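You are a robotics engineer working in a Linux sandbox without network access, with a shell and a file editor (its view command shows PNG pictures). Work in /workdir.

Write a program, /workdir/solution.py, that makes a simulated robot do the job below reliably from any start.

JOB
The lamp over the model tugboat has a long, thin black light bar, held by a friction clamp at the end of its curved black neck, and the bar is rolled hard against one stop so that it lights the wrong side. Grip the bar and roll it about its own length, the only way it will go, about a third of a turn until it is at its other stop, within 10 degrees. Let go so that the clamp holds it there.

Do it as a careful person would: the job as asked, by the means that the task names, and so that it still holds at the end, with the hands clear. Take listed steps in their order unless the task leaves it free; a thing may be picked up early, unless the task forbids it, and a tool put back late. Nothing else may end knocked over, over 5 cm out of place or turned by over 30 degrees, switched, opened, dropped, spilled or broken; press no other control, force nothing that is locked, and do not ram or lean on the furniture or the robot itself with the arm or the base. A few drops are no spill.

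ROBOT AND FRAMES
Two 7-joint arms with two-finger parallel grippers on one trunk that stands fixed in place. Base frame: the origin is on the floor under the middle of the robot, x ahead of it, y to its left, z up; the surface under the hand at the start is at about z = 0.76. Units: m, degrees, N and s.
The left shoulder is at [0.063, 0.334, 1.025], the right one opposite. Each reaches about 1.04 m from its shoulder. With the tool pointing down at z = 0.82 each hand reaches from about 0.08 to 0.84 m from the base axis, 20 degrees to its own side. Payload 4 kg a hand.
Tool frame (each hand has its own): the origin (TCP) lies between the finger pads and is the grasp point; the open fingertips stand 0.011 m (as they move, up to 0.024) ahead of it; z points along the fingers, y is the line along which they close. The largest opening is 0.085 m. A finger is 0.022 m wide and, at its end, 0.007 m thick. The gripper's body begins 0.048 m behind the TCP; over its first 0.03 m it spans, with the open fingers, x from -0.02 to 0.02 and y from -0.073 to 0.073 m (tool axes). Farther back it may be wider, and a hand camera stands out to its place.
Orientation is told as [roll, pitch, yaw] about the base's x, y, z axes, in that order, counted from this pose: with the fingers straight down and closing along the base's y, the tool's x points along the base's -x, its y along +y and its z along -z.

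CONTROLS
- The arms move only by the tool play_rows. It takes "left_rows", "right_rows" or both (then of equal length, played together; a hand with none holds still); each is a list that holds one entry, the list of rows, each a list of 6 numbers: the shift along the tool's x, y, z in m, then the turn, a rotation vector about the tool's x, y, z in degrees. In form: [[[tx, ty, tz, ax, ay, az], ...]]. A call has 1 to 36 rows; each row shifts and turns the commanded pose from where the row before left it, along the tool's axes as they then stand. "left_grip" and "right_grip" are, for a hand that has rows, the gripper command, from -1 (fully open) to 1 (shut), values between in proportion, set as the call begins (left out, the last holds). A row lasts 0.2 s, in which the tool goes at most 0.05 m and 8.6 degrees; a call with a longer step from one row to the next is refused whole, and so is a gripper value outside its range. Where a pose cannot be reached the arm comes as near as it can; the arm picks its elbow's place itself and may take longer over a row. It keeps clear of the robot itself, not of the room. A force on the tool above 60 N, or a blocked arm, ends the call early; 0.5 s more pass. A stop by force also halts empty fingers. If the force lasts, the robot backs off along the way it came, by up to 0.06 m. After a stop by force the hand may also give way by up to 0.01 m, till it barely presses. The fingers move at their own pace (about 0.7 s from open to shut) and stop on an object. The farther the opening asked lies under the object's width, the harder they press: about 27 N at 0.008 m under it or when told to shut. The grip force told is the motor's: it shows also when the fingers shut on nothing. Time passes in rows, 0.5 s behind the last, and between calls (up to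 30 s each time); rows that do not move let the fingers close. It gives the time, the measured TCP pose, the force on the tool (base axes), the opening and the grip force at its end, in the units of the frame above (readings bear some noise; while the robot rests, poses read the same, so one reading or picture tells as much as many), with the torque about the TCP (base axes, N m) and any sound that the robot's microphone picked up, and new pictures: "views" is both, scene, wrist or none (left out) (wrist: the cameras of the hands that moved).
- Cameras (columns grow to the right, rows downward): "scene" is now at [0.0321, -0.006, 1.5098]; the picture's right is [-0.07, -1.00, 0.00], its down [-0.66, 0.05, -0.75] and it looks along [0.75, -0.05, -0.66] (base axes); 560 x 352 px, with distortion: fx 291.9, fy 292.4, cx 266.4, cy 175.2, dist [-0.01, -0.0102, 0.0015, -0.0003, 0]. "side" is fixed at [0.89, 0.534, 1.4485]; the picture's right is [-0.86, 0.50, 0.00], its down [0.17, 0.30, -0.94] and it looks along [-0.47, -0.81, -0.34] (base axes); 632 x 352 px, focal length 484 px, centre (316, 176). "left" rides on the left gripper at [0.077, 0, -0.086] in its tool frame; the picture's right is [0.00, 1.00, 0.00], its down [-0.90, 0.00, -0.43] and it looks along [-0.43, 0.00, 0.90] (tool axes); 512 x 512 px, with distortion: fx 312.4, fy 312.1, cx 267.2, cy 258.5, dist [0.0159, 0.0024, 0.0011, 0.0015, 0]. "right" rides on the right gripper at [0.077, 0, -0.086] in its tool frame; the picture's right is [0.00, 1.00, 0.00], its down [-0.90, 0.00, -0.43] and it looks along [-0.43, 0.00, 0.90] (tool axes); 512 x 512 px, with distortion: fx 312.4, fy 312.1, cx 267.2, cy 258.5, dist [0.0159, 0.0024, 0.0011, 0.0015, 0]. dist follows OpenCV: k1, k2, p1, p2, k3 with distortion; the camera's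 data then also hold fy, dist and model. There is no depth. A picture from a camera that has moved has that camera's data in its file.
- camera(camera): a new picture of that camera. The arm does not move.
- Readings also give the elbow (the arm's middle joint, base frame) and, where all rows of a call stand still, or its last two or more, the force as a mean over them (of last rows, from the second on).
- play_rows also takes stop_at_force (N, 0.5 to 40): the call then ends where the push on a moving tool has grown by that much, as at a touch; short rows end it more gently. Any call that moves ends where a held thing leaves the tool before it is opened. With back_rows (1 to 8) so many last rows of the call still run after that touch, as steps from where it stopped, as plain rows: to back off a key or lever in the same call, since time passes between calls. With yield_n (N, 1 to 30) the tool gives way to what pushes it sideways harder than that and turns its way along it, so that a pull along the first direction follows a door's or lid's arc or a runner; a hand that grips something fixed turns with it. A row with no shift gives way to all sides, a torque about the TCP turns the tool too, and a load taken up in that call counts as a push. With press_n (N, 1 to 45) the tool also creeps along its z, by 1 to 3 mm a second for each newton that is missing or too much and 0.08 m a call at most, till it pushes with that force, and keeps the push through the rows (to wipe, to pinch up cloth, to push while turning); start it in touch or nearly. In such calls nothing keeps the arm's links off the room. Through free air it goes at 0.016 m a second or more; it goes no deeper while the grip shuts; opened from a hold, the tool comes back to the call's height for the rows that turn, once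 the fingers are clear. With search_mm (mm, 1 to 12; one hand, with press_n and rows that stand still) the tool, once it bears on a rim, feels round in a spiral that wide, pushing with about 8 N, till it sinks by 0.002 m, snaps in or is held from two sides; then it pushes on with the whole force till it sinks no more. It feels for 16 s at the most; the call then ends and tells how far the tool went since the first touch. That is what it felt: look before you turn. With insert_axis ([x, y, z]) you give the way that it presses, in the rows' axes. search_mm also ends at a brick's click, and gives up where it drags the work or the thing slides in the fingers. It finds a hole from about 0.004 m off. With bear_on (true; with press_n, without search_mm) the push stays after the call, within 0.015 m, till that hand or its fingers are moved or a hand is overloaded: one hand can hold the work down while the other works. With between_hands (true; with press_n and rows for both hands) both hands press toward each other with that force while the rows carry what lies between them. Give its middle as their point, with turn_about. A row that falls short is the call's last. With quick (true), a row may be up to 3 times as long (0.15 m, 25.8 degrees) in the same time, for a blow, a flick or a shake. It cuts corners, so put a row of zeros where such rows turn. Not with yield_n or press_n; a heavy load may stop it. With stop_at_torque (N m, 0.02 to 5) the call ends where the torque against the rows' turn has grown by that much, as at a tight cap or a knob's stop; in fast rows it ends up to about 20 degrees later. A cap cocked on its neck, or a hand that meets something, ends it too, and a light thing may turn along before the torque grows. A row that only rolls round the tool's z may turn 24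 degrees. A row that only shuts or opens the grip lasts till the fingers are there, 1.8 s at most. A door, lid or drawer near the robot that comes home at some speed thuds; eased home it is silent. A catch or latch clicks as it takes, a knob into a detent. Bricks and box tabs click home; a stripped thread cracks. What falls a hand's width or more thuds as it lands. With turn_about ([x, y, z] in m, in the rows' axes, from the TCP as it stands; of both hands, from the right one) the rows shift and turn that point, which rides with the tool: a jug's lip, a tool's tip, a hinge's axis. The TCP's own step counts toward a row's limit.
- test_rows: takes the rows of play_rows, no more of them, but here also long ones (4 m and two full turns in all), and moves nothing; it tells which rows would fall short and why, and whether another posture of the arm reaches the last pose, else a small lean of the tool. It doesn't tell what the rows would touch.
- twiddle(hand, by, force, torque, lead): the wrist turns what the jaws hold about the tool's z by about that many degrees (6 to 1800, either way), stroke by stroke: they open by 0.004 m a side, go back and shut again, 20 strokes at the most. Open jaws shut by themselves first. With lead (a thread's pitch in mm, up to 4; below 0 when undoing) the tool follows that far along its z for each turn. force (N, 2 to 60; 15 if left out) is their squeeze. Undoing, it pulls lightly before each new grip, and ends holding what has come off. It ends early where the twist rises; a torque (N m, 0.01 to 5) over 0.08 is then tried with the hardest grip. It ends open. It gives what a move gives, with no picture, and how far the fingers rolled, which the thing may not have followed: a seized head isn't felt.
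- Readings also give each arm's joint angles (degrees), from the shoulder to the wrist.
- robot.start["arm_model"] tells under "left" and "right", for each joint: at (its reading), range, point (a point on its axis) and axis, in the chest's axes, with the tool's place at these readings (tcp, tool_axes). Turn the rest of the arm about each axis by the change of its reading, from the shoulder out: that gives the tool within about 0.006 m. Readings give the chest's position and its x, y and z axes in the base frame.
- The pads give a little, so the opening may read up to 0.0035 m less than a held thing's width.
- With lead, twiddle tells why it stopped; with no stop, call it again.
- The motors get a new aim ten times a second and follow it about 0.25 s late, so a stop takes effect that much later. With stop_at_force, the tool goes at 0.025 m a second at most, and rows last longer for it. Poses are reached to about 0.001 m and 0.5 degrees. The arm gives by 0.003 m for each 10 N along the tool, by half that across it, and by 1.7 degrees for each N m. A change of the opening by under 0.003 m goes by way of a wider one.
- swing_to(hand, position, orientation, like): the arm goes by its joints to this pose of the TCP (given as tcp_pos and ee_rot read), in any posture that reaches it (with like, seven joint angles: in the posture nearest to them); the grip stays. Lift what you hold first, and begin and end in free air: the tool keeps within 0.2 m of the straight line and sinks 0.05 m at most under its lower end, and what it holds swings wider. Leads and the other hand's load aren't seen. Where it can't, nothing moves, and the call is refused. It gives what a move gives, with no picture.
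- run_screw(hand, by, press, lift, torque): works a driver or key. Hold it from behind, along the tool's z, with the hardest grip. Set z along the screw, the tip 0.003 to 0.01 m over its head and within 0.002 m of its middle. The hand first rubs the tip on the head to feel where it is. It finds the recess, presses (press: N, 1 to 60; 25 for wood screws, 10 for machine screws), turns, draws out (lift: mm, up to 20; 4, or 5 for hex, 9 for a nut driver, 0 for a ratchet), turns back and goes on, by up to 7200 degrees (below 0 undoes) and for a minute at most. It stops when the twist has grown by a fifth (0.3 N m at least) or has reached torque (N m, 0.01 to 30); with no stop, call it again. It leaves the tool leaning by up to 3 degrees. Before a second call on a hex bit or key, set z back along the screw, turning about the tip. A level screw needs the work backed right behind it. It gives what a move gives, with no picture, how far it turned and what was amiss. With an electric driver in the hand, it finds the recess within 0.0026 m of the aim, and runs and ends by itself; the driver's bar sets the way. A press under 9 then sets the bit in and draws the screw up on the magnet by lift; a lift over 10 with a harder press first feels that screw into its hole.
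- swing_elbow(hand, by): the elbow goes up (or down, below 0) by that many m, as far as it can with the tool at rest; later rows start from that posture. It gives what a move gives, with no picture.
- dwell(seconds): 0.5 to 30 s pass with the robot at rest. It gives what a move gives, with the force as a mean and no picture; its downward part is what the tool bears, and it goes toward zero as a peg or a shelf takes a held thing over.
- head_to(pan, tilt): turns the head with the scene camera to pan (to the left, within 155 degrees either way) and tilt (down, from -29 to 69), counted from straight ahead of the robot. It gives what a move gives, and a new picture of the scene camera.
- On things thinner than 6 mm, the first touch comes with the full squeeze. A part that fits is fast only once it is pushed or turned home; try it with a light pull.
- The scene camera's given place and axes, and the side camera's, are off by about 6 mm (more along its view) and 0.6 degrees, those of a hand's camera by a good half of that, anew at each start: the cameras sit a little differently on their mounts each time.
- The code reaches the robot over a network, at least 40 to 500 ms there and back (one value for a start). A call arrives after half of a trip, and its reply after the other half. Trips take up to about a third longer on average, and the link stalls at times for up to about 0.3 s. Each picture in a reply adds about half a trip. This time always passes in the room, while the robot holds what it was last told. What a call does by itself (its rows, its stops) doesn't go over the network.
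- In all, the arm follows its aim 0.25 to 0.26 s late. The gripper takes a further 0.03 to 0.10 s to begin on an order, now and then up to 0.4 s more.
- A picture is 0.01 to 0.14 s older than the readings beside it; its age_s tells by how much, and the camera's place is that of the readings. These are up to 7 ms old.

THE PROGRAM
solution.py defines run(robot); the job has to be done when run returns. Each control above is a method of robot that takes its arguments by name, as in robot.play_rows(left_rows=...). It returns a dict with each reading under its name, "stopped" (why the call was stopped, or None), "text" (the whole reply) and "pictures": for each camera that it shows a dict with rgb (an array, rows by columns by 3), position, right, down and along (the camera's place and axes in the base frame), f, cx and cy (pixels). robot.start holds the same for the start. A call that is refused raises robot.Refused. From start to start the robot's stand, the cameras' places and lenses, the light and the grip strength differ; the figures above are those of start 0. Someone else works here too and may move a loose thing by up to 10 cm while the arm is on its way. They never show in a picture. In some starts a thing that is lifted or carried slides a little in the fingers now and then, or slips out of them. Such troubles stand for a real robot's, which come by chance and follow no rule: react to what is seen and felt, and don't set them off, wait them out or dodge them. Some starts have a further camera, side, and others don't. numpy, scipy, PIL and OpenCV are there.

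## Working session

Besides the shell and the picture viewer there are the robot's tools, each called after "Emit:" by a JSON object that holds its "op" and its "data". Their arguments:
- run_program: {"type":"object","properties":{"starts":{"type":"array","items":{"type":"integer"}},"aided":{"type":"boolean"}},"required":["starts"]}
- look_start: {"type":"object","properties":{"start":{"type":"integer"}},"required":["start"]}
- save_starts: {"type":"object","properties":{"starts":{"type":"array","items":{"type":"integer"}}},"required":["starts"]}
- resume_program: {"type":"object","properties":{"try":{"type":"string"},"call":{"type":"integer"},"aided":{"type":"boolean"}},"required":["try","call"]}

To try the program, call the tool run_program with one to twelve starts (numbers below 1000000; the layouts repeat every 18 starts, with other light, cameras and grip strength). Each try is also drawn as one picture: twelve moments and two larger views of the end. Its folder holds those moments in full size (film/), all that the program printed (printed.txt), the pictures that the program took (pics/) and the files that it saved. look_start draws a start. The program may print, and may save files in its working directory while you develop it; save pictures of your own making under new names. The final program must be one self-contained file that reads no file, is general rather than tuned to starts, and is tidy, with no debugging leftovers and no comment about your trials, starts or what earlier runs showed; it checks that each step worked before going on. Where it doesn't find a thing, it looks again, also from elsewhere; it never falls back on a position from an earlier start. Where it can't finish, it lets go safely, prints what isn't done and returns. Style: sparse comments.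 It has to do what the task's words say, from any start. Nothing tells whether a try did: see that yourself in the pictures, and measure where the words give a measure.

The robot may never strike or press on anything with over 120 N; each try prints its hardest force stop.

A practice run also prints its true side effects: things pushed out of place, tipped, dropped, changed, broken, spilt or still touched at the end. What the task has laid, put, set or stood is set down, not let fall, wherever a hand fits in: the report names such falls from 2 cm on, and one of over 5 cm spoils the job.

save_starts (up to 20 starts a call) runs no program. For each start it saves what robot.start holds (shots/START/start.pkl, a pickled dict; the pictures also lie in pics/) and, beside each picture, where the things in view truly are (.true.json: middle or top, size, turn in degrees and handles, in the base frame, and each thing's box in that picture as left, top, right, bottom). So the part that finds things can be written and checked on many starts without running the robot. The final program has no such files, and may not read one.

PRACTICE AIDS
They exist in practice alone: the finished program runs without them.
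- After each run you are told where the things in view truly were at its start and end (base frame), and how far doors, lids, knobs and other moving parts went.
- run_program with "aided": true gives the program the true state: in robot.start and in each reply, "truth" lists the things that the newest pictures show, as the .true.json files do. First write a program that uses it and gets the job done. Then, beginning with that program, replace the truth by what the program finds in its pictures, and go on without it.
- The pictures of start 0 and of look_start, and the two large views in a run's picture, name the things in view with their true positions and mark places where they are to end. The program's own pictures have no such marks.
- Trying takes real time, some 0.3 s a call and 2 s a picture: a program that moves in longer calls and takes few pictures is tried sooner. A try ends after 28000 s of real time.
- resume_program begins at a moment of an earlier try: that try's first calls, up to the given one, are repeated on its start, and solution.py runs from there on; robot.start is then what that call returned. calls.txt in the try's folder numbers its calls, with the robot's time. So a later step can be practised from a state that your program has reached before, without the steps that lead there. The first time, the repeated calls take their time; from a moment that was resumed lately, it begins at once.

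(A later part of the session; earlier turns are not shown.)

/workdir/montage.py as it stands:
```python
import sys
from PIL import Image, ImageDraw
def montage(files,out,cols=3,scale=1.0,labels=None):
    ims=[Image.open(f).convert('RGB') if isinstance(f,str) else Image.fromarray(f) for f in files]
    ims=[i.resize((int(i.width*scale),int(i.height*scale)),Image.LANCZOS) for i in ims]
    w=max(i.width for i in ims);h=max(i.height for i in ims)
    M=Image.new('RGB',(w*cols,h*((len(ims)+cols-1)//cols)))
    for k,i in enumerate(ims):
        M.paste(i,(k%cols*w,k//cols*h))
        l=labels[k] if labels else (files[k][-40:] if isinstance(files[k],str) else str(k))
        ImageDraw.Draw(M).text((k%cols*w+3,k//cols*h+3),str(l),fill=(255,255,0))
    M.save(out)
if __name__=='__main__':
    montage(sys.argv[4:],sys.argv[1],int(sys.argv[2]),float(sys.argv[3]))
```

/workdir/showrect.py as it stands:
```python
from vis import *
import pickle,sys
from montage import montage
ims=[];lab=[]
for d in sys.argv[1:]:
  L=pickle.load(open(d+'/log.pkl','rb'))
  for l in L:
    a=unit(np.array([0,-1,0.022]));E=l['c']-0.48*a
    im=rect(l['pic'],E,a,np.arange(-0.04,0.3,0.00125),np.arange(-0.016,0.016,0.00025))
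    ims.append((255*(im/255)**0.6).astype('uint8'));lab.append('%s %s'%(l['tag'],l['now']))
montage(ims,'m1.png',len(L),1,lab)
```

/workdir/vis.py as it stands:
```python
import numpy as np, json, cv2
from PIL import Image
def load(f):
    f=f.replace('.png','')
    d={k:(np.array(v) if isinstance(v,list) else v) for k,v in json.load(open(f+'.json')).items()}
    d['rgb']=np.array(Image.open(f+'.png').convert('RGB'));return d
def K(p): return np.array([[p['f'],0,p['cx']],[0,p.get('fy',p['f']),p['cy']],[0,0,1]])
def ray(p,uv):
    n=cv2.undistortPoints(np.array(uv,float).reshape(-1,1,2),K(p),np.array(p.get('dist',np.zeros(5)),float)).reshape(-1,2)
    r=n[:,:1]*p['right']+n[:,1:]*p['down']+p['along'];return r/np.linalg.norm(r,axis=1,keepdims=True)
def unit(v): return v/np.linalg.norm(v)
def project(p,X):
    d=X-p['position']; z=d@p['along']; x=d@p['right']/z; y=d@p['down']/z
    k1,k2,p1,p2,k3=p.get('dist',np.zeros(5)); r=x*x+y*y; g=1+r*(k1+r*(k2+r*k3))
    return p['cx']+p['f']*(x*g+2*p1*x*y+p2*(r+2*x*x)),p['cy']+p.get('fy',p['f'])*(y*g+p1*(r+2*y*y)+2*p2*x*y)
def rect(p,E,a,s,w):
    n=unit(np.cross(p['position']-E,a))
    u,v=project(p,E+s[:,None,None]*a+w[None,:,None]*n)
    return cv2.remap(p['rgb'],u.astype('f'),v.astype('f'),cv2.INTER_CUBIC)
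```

Emit:
{"op": "run_program", "data": {"starts": [0,1,5,7,9,11], "aided": true}}

```text
start 0: the program ran to its end; ended at 98 s after 34 calls; force stops 0; side effects: none; picture: runs/007_start0/film.png
truly, at the start (base frame, m): lamp bar middle [0.75, -0.341, 1.046], turned to -60.0 degrees (shut -60.0, open 60.0); radar scanner middle [0.6, -0.122, 1.074], turned to 0.0 degrees (shut 0.0, open 360.0); deckhouse middle [0.6, -0.249, 1.022], turned -90.0 degrees; tyre fender middle [0.486, -0.139, 0.892], turned to -0.0 degrees (shut 0.0, open 70.0); tyre fender middle [0.473, -0.234, 0.887], turned to -0.0 degrees (shut 0.0, open 70.0); tyre fender middle [0.5, -0.065, 0.899], turned to -0.0 degrees (shut 0.0, open 70.0); anchor windlass drum middle [0.6, -0.032, 0.951], turned to 0.0 degrees (shut 0.0, open 360.0); tyre fender middle [0.465, -0.337, 0.89], turned to -0.0 degrees (shut 0.0, open 70.0); tyre fender middle [0.462, -0.426, 0.898], turned to -0.0 degrees (shut 0.0, open 70.0)
truly, at the end (base frame, m): lamp bar middle [0.75, -0.341, 1.046], turned to 57.7 degrees (shut -60.0, open 60.0); craft booklet middle [0.807, 0.06, 0.828], turned -101.0 degrees; school book middle [0.806, 0.065, 0.823], turned -99.0 degrees; school book middle [0.808, 0.062, 0.816], turned -96.0 degrees; school book middle [0.818, 0.064, 0.805], turned -93.0 degrees; marker case handle middle [0.956, 0.078, 0.892], turned to 0.0 degrees (shut -58.0, open 45.0); school book middle [0.812, 0.064, 0.793], turned -92.0 degrees; school book middle [0.813, 0.06, 0.779], turned -90.0 degrees; radar switch middle [0.722, 0.31, 0.806], turned to -12.0 degrees (shut -12.0, open 12.0); art marker middle [0.962, 0.134, 0.832], turned -90.0 degrees; art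 marker middle [0.961, 0.116, 0.832], turned -77.0 degrees; rudder stick middle [0.778, 0.325, 0.797], turned to 0.0 degrees (shut -28.0, open 28.0); school book middle [0.813, 0.06, 0.765], turned -89.0 degrees; art marker middle [0.961, 0.097, 0.832], turned -64.0 degrees; art marker middle [0.961, 0.078, 0.832], turned -51.0 degrees; tyre fender middle [0.7, -0.065, 0.899], turned to -0.0 degrees (shut 0.0, open 70.0)
truly, parts that move: lamp bar turns from -60 (shut) to 60 (open) degrees: -60 at the start, -60 to 57.7 on the way, 57.7 at the end; radar scanner turns from 0 (shut) to 360 (open) degrees: 0 at the start, 0 to 0 on the way, 0 at the end; tyre fender turns from 0 (shut) to 70 (open) degrees: -0 at the start, -0 to -0 on the way, -0 at the end; tyre fender turns from 0 (shut) to 70 (open) degrees: -0 at the start, -0 to -0 on the way, -0 at the end; tyre fender turns from 0 (shut) to 70 (open) degrees: -0 at the start, -0 to -0 on the way, -0 at the end; anchor windlass drum turns from 0 (shut) to 360 (open) degrees: 0 at the start, 0 to 0 on the way, 0 at the end; tyre fender turns from 0 (shut) to 70 (open) degrees: -0 at the start, -0 to -0 on the way, -0 at the end; tyre fender turns from 0 (shut) to 70 (open) degrees: -0 at the start, -0 to -0 on the way, -0 at the end

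start 1: the program ran to its end; ended at 89 s after 34 calls; force stops 0; side effects: none; picture: runs/007_start1/film.png
truly, at the start (base frame, m): lamp bar middle [0.8, -0.241, 1.046], turned to -60.0 degrees (shut -60.0, open 60.0); radar scanner middle [0.65, -0.022, 1.074], turned to 0.0 degrees (shut 0.0, open 360.0); deckhouse middle [0.65, -0.149, 1.022], turned -90.0 degrees; tyre fender middle [0.515, -0.237, 0.89], turned to -0.0 degrees (shut 0.0, open 70.0); tyre fender middle [0.523, -0.134, 0.887], turned to -0.0 degrees (shut 0.0, open 70.0); tyre fender middle [0.55, 0.035, 0.899], turned to -0.0 degrees (shut 0.0, open 70.0); tyre fender middle [0.512, -0.326, 0.898], turned to -0.0 degrees (shut 0.0, open 70.0); tyre fender middle [0.536, -0.039, 0.892], turned to -0.0 degrees (shut 0.0, open 70.0); anchor windlass drum middle [0.65, 0.068, 0.951], turned to 0.0 degrees (shut 0.0, open 360.0)
truly, at the end (base frame, m): lamp bar middle [0.8, -0.241, 1.046], turned to 60.0 degrees (shut -60.0, open 60.0); craft booklet middle [0.857, 0.16, 0.828], turned -101.0 degrees; school book middle [0.856, 0.165, 0.823], turned -99.0 degrees; school book middle [0.858, 0.162, 0.816], turned -96.0 degrees; school book middle [0.868, 0.164, 0.805], turned -93.0 degrees; marker case handle middle [1.006, 0.178, 0.892], turned to 0.0 degrees (shut -58.0, open 45.0); school book middle [0.862, 0.164, 0.793], turned -92.0 degrees; school book middle [0.863, 0.16, 0.779], turned -90.0 degrees; radar switch middle [0.772, 0.41, 0.806], turned to -12.0 degrees (shut -12.0, open 12.0); art marker middle [1.012, 0.234, 0.832], turned -90.0 degrees; art marker middle [1.011, 0.216, 0.832], turned -77.0 degrees; rudder stick middle [0.828, 0.425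, 0.797], turned to 0.0 degrees (shut -28.0, open 28.0); school book middle [0.863, 0.16, 0.765], turned -89.0 degrees; art marker middle [1.011, 0.197, 0.832], turned -64.0 degrees; tyre fender middle [0.75, 0.035, 0.899], turned to -0.0 degrees (shut 0.0, open 70.0); art marker middle [1.011, 0.178, 0.832], turned -51.0 degrees
truly, parts that move: lamp bar turns from -60 (shut) to 60 (open) degrees: -60 at the start, -60 to 60 on the way, 60 at the end; radar scanner turns from 0 (shut) to 360 (open) degrees: 0 at the start, 0 to 0 on the way, 0 at the end; tyre fender turns from 0 (shut) to 70 (open) degrees: -0 at the start, -0 to -0 on the way, -0 at the end; tyre fender turns from 0 (shut) to 70 (open) degrees: -0 at the start, -0 to -0 on the way, -0 at the end; tyre fender turns from 0 (shut) to 70 (open) degrees: -0 at the start, -0 to -0 on the way, -0 at the end; tyre fender turns from 0 (shut) to 70 (open) degrees: -0 at the start, -0 to -0 on the way, -0 at the end; tyre fender turns from 0 (shut) to 70 (open) degrees: -0 at the start, -0 to -0 on the way, -0 at the end; anchor windlass drum turns from 0 (shut) to 360 (open) degrees: 0 at the start, 0 to 0 on the way, 0 at the end

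start 5: the program ran to its end; ended at 99 s after 34 calls; force stops 0; side effects: none; picture: runs/007_start5/film.png
truly, at the start (base frame, m): lamp bar middle [0.75, -0.291, 1.046], turned to -60.0 degrees (shut -60.0, open 60.0); radar scanner middle [0.6, -0.072, 1.074], turned to 0.0 degrees (shut 0.0, open 360.0); deckhouse middle [0.6, -0.199, 1.022], turned -90.0 degrees; tyre fender middle [0.473, -0.184, 0.887], turned to -0.0 degrees (shut 0.0, open 70.0); tyre fender middle [0.486, -0.089, 0.892], turned to -0.0 degrees (shut 0.0, open 70.0); tyre fender middle [0.465, -0.287, 0.89], turned to -0.0 degrees (shut 0.0, open 70.0); tyre fender middle [0.5, -0.015, 0.899], turned to -0.0 degrees (shut 0.0, open 70.0); anchor windlass drum middle [0.6, 0.018, 0.951], turned to 0.0 degrees (shut 0.0, open 360.0); tyre fender middle [0.463, -0.376, 0.898], turned to -0.0 degrees (shut 0.0, open 70.0); towing winch drum middle [0.6, -0.428, 0.96], turned to 0.0 degrees (shut 0.0, open 360.0); tyre fender middle [0.463, -0.468, 0.899], turned to -0.0 degrees (shut 0.0, open 70.0)
truly, at the end (base frame, m): lamp bar middle [0.75, -0.291, 1.046], turned to 60.0 degrees (shut -60.0, open 60.0); craft booklet middle [0.807, 0.11, 0.828], turned -101.0 degrees; school book middle [0.806, 0.115, 0.823], turned -99.0 degrees; school book middle [0.808, 0.112, 0.816], turned -96.0 degrees; marker case handle middle [0.956, 0.128, 0.892], turned to 0.0 degrees (shut -58.0, open 45.0); school book middle [0.812, 0.114, 0.793], turned -92.0 degrees; school book middle [0.813, 0.11, 0.779], turned -90.0 degrees; radar switch middle [0.722, 0.36, 0.806], turned to -12.0 degrees (shut -12.0, open 12.0); rudder stick middle [0.778, 0.375, 0.797],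 turned to 0.0 degrees (shut -28.0, open 28.0); school book middle [0.813, 0.11, 0.765], turned -89.0 degrees; tyre fender middle [0.7, -0.015, 0.899], turned to -0.0 degrees (shut 0.0, open 70.0); art marker middle [0.961, 0.128, 0.832], turned -51.0 degrees; anchor windlass drum middle [0.6, 0.018, 0.951], turned to 0.0 degrees (shut 0.0, open 360.0); art marker middle [0.961, 0.109, 0.832], turned -38.0 degrees; marker case lid middle [1.017, 0.128, 0.899], turned to -0.0 degrees (shut 0.0, open 105.0); art marker middle [0.961, 0.09, 0.832], turned -25.0 degrees
truly, parts that move: lamp bar turns from -60 (shut) to 60 (open) degrees: -60 at the start, -60 to 60 on the way, 60 at the end; radar scanner turns from 0 (shut) to 360 (open) degrees: 0 at the start, 0 to 0 on the way, 0 at the end; tyre fender turns from 0 (shut) to 70 (open) degrees: -0 at the start, -0 to -0 on the way, -0 at the end; tyre fender turns from 0 (shut) to 70 (open) degrees: -0 at the start, -0 to -0 on the way, -0 at the end; tyre fender turns from 0 (shut) to 70 (open) degrees: -0 at the start, -0 to -0 on the way, -0 at the end; tyre fender turns from 0 (shut) to 70 (open) degrees: -0 at the start, -0 to -0 on the way, -0 at the end; anchor windlass drum turns from 0 (shut) to 360 (open) degrees: 0 at the start, 0 to 0 on the way, 0 at the end; tyre fender turns from 0 (shut) to 70 (open) degrees: -0 at the start, -0 to -0 on the way, -0 at the end

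start 7: the program ran to its end; ended at 94 s after 34 calls; force stops 0; side effects: none; picture: runs/007_start7/film.png
truly, at the start (base frame, m): lamp bar middle [0.8, -0.241, 1.046], turned to -60.0 degrees (shut -60.0, open 60.0); radar scanner middle [0.65, -0.022, 1.074], turned to 0.0 degrees (shut 0.0, open 360.0); tyre fender middle [0.523, -0.134, 0.887], turned to -0.0 degrees (shut 0.0, open 70.0); tyre fender middle [0.515, -0.237, 0.89], turned to -0.0 degrees (shut 0.0, open 70.0); deckhouse middle [0.65, -0.149, 1.022], turned -90.0 degrees; tyre fender middle [0.55, 0.035, 0.899], turned to -0.0 degrees (shut 0.0, open 70.0); tyre fender middle [0.536, -0.039, 0.892], turned to -0.0 degrees (shut 0.0, open 70.0); tyre fender middle [0.512, -0.326, 0.898], turned to -0.0 degrees (shut 0.0, open 70.0); anchor windlass drum middle [0.65, 0.068, 0.951], turned to 0.0 degrees (shut 0.0, open 360.0); tyre fender middle [0.513, -0.419, 0.899], turned to -0.0 degrees (shut 0.0, open 70.0)
truly, at the end (base frame, m): lamp bar middle [0.8, -0.241, 1.046], turned to 60.0 degrees (shut -60.0, open 60.0); craft booklet middle [0.857, 0.16, 0.828], turned -101.0 degrees; school book middle [0.856, 0.165, 0.823], turned -99.0 degrees; school book middle [0.858, 0.162, 0.816], turned -96.0 degrees; school book middle [0.868, 0.164, 0.805], turned -93.0 degrees; marker case handle middle [1.006, 0.178, 0.892], turned to 0.0 degrees (shut -58.0, open 45.0); school book middle [0.862, 0.164, 0.793], turned -92.0 degrees; school book middle [0.863, 0.16, 0.779], turned -90.0 degrees; art marker middle [1.012, 0.234, 0.832], turned -90.0 degrees; rudder stick middle [0.828, 0.425, 0.797], turned to 0.0 degrees (shut -28.0, open 28.0); art marker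 middle [1.011, 0.216, 0.832], turned -77.0 degrees; school book middle [0.863, 0.16, 0.765], turned -89.0 degrees; art marker middle [1.011, 0.197, 0.832], turned -64.0 degrees; tyre fender middle [0.75, 0.035, 0.899], turned to -0.0 degrees (shut 0.0, open 70.0); art marker middle [1.011, 0.178, 0.832], turned -51.0 degrees; art marker middle [1.03, 0.235, 0.832], turned 1.0 degrees
truly, parts that move: lamp bar turns from -60 (shut) to 60 (open) degrees: -60 at the start, -60 to 60 on the way, 60 at the end; radar scanner turns from 0 (shut) to 360 (open) degrees: 0 at the start, 0 to 0 on the way, 0 at the end; tyre fender turns from 0 (shut) to 70 (open) degrees: -0 at the start, -0 to -0 on the way, -0 at the end; tyre fender turns from 0 (shut) to 70 (open) degrees: -0 at the start, -0 to -0 on the way, -0 at the end; tyre fender turns from 0 (shut) to 70 (open) degrees: -0 at the start, -0 to -0 on the way, -0 at the end; tyre fender turns from 0 (shut) to 70 (open) degrees: -0 at the start, -0 to -0 on the way, -0 at the end; tyre fender turns from 0 (shut) to 70 (open) degrees: -0 at the start, -0 to -0 on the way, -0 at the end; anchor windlass drum turns from 0 (shut) to 360 (open) degrees: 0 at the start, 0 to 0 on the way, 0 at the end

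start 9: the program ran to its end; ended at 87 s after 34 calls; force stops 0; side effects: none; picture: runs/007_start9/film.png
truly, at the start (base frame, m): lamp bar middle [0.75, -0.341, 1.046], turned to -60.0 degrees (shut -60.0, open 60.0); radar scanner middle [0.6, -0.122, 1.074], turned to 0.0 degrees (shut 0.0, open 360.0); deckhouse middle [0.6, -0.249, 1.022], turned -90.0 degrees; tyre fender middle [0.486, -0.139, 0.892], turned to -0.0 degrees (shut 0.0, open 70.0); tyre fender middle [0.473, -0.234, 0.887], turned to -0.0 degrees (shut 0.0, open 70.0); tyre fender middle [0.5, -0.065, 0.899], turned to -0.0 degrees (shut 0.0, open 70.0); tyre fender middle [0.465, -0.337, 0.89], turned to -0.0 degrees (shut 0.0, open 70.0); anchor windlass drum middle [0.6, -0.032, 0.951], turned to 0.0 degrees (shut 0.0, open 360.0); tyre fender middle [0.462, -0.426, 0.898], turned to -0.0 degrees (shut 0.0, open 70.0)
truly, at the end (base frame, m): lamp bar middle [0.75, -0.341, 1.046], turned to 59.3 degrees (shut -60.0, open 60.0); craft booklet middle [0.807, 0.06, 0.828], turned -101.0 degrees; school book middle [0.806, 0.065, 0.823], turned -99.0 degrees; school book middle [0.808, 0.062, 0.816], turned -96.0 degrees; marker case handle middle [0.956, 0.078, 0.892], turned to 0.0 degrees (shut -58.0, open 45.0); school book middle [0.812, 0.064, 0.793], turned -92.0 degrees; school book middle [0.813, 0.06, 0.779], turned -90.0 degrees; radar switch middle [0.722, 0.31, 0.806], turned to -12.0 degrees (shut -12.0, open 12.0); art marker middle [0.962, 0.134, 0.832], turned -90.0 degrees; art marker middle [0.961, 0.116, 0.832], turned -77.0 degrees; rudder stick middle [0.778, 0.325, 0.797], turned to 0.0 degrees (shut -28.0, open 28.0); school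 book middle [0.813, 0.06, 0.765], turned -89.0 degrees; art marker middle [0.961, 0.097, 0.832], turned -64.0 degrees; tyre fender middle [0.7, -0.065, 0.899], turned to -0.0 degrees (shut 0.0, open 70.0); art marker middle [0.961, 0.078, 0.832], turned -51.0 degrees; art marker middle [0.98, 0.116, 0.832], turned 14.0 degrees
truly, parts that move: lamp bar turns from -60 (shut) to 60 (open) degrees: -60 at the start, -60 to 59.3 on the way, 59.3 at the end; radar scanner turns from 0 (shut) to 360 (open) degrees: 0 at the start, 0 to 0 on the way, 0 at the end; tyre fender turns from 0 (shut) to 70 (open) degrees: -0 at the start, -0 to -0 on the way, -0 at the end; tyre fender turns from 0 (shut) to 70 (open) degrees: -0 at the start, -0 to -0 on the way, -0 at the end; tyre fender turns from 0 (shut) to 70 (open) degrees: -0 at the start, -0 to -0 on the way, -0 at the end; tyre fender turns from 0 (shut) to 70 (open) degrees: -0 at the start, -0 to -0 on the way, -0 at the end; anchor windlass drum turns from 0 (shut) to 360 (open) degrees: 0 at the start, 0 to 0 on the way, 0 at the end; tyre fender turns from 0 (shut) to 70 (open) degrees: -0 at the start, -0 to -0 on the way, -0 at the end

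start 11: the program ran to its end; ended at 88 s after 34 calls; force stops 0; side effects: none; picture: runs/007_start11/film.png
truly, at the start (base frame, m): lamp bar middle [0.75, -0.291, 1.046], turned to -60.0 degrees (shut -60.0, open 60.0); radar scanner middle [0.6, -0.072, 1.074], turned to 0.0 degrees (shut 0.0, open 360.0); deckhouse middle [0.6, -0.199, 1.022], turned -90.0 degrees; tyre fender middle [0.5, -0.015, 0.899], turned to -0.0 degrees (shut 0.0, open 70.0); anchor windlass drum middle [0.6, 0.018, 0.951], turned to 0.0 degrees (shut 0.0, open 360.0); tyre fender middle [0.473, -0.184, 0.887], turned to -0.0 degrees (shut 0.0, open 70.0); tyre fender middle [0.465, -0.287, 0.89], turned to -0.0 degrees (shut 0.0, open 70.0); tyre fender middle [0.486, -0.089, 0.892], turned to -0.0 degrees (shut 0.0, open 70.0); tyre fender middle [0.462, -0.376, 0.898], turned to -0.0 degrees (shut 0.0, open 70.0)
truly, at the end (base frame, m): lamp bar middle [0.75, -0.291, 1.046], turned to 59.9 degrees (shut -60.0, open 60.0); craft booklet middle [0.807, 0.11, 0.828], turned -101.0 degrees; school book middle [0.806, 0.115, 0.823], turned -99.0 degrees; school book middle [0.808, 0.112, 0.816], turned -96.0 degrees; school book middle [0.818, 0.114, 0.805], turned -93.0 degrees; marker case handle middle [0.956, 0.128, 0.892], turned to 0.0 degrees (shut -58.0, open 45.0); school book middle [0.812, 0.114, 0.793], turned -92.0 degrees; school book middle [0.813, 0.11, 0.779], turned -90.0 degrees; radar switch middle [0.722, 0.36, 0.806], turned to -12.0 degrees (shut -12.0, open 12.0); art marker middle [0.962, 0.184, 0.832], turned -90.0 degrees; art marker middle [0.961, 0.166, 0.832], turned -77.0 degrees; rudder stick middle [0.778, 0.375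, 0.797], turned to 0.0 degrees (shut -28.0, open 28.0); school book middle [0.813, 0.11, 0.765], turned -89.0 degrees; art marker middle [0.961, 0.147, 0.832], turned -64.0 degrees; art marker middle [0.961, 0.128, 0.832], turned -51.0 degrees; tyre fender middle [0.7, -0.015, 0.899], turned to -0.0 degrees (shut 0.0, open 70.0)
truly, parts that move: lamp bar turns from -60 (shut) to 60 (open) degrees: -60 at the start, -60 to 60 on the way, 59.9 at the end; radar scanner turns from 0 (shut) to 360 (open) degrees: 0 at the start, 0 to 0 on the way, 0 at the end; tyre fender turns from 0 (shut) to 70 (open) degrees: -0 at the start, -0 to -0 on the way, -0 at the end; anchor windlass drum turns from 0 (shut) to 360 (open) degrees: 0 at the start, 0 to 0 on the way, 0 at the end; tyre fender turns from 0 (shut) to 70 (open) degrees: -0 at the start, -0 to -0 on the way, -0 at the end; tyre fender turns from 0 (shut) to 70 (open) degrees: -0 at the start, -0 to -0 on the way, -0 at the end; tyre fender turns from 0 (shut) to 70 (open) degrees: -0 at the start, -0 to -0 on the way, -0 at the end; tyre fender turns from 0 (shut) to 70 (open) degrees: -0 at the start, -0 to -0 on the way, -0 at the end
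```

```bash
cd /workdir; grep -h 'survey\|view' runs/007_start7/printed.txt | sed 's/F .* gap//' | head -9; grep -h 'stopped\|short' runs/007*/printed.txt | cut -c1-250; python3 showrect.py runs/007_start*
```

```text
survey t 6.1 [0.6074, 0.2965, 1.292] [-0.4, 63.8, 127.8]  0.0852 0.0 [-63.1, 22.8, -57.5, 75.1, -40.5, 64.6, 74.0] None
survey t 8.2 [0.5241, 0.2471, 1.2384] [0.6, 70.8, 144.7]  0.0852 0.2 [-90.9, -12.9, -54.9, 115.0, -86.0, 71.6, 102.1] None
survey t 11.2 [0.7032, 0.2962, 1.2709] [0.3, 60.4, 112.1]  0.0852 0.0 [-32.3, 46.6, -43.8, 30.4, -26.4, 90.2, 67.7] None
view80 t 14.8 [0.809, 0.281, 1.0413] [-23.2, 65.0, 79.5]  0.0852 0.0 [-23.6, 74.4, -43.9, 17.3, -25.0, 88.2, 96.6] None
view30 t 17.3 [0.7998, 0.2848, 1.0354] [-75.7, 26.9, 31.4]  0.0852 0.0 [-38.9, 72.1, -58.9, 51.9, -25.6, 59.2, 158.1] None
view165 t 22.1 [0.8479, 0.2671, 1.0307] [89.6, 16.2, -158.4]  0.0852 0.1 [-26.9, 80.9, -43.3, 29.5, -49.0, 75.2, 29.0] None
view195 t 24.0 [0.8472, 0.2672, 1.0231] [85.2, -14.2, -157.4]  0.0852 0.0 [-25.8, 79.2, -38.4, 28.6, -49.5, 76.1, -3.3] None
view235 t 26.5 [0.8266, 0.2646, 0.9945] [63.7, -49.9, -145.9]  0.0852 0.0 [-18.2, 85.1, -27.7, 2.3, -46.0, 94.4, -54.6] None
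view305 t 29.7 [0.832, 0.2832, 1.0283] [-83.2, -57.8, 21.6]  0.0852 0.0 [-30.5, 71.1, -32.3, 48.2, -62.2, 68.0, -99.2] None
```

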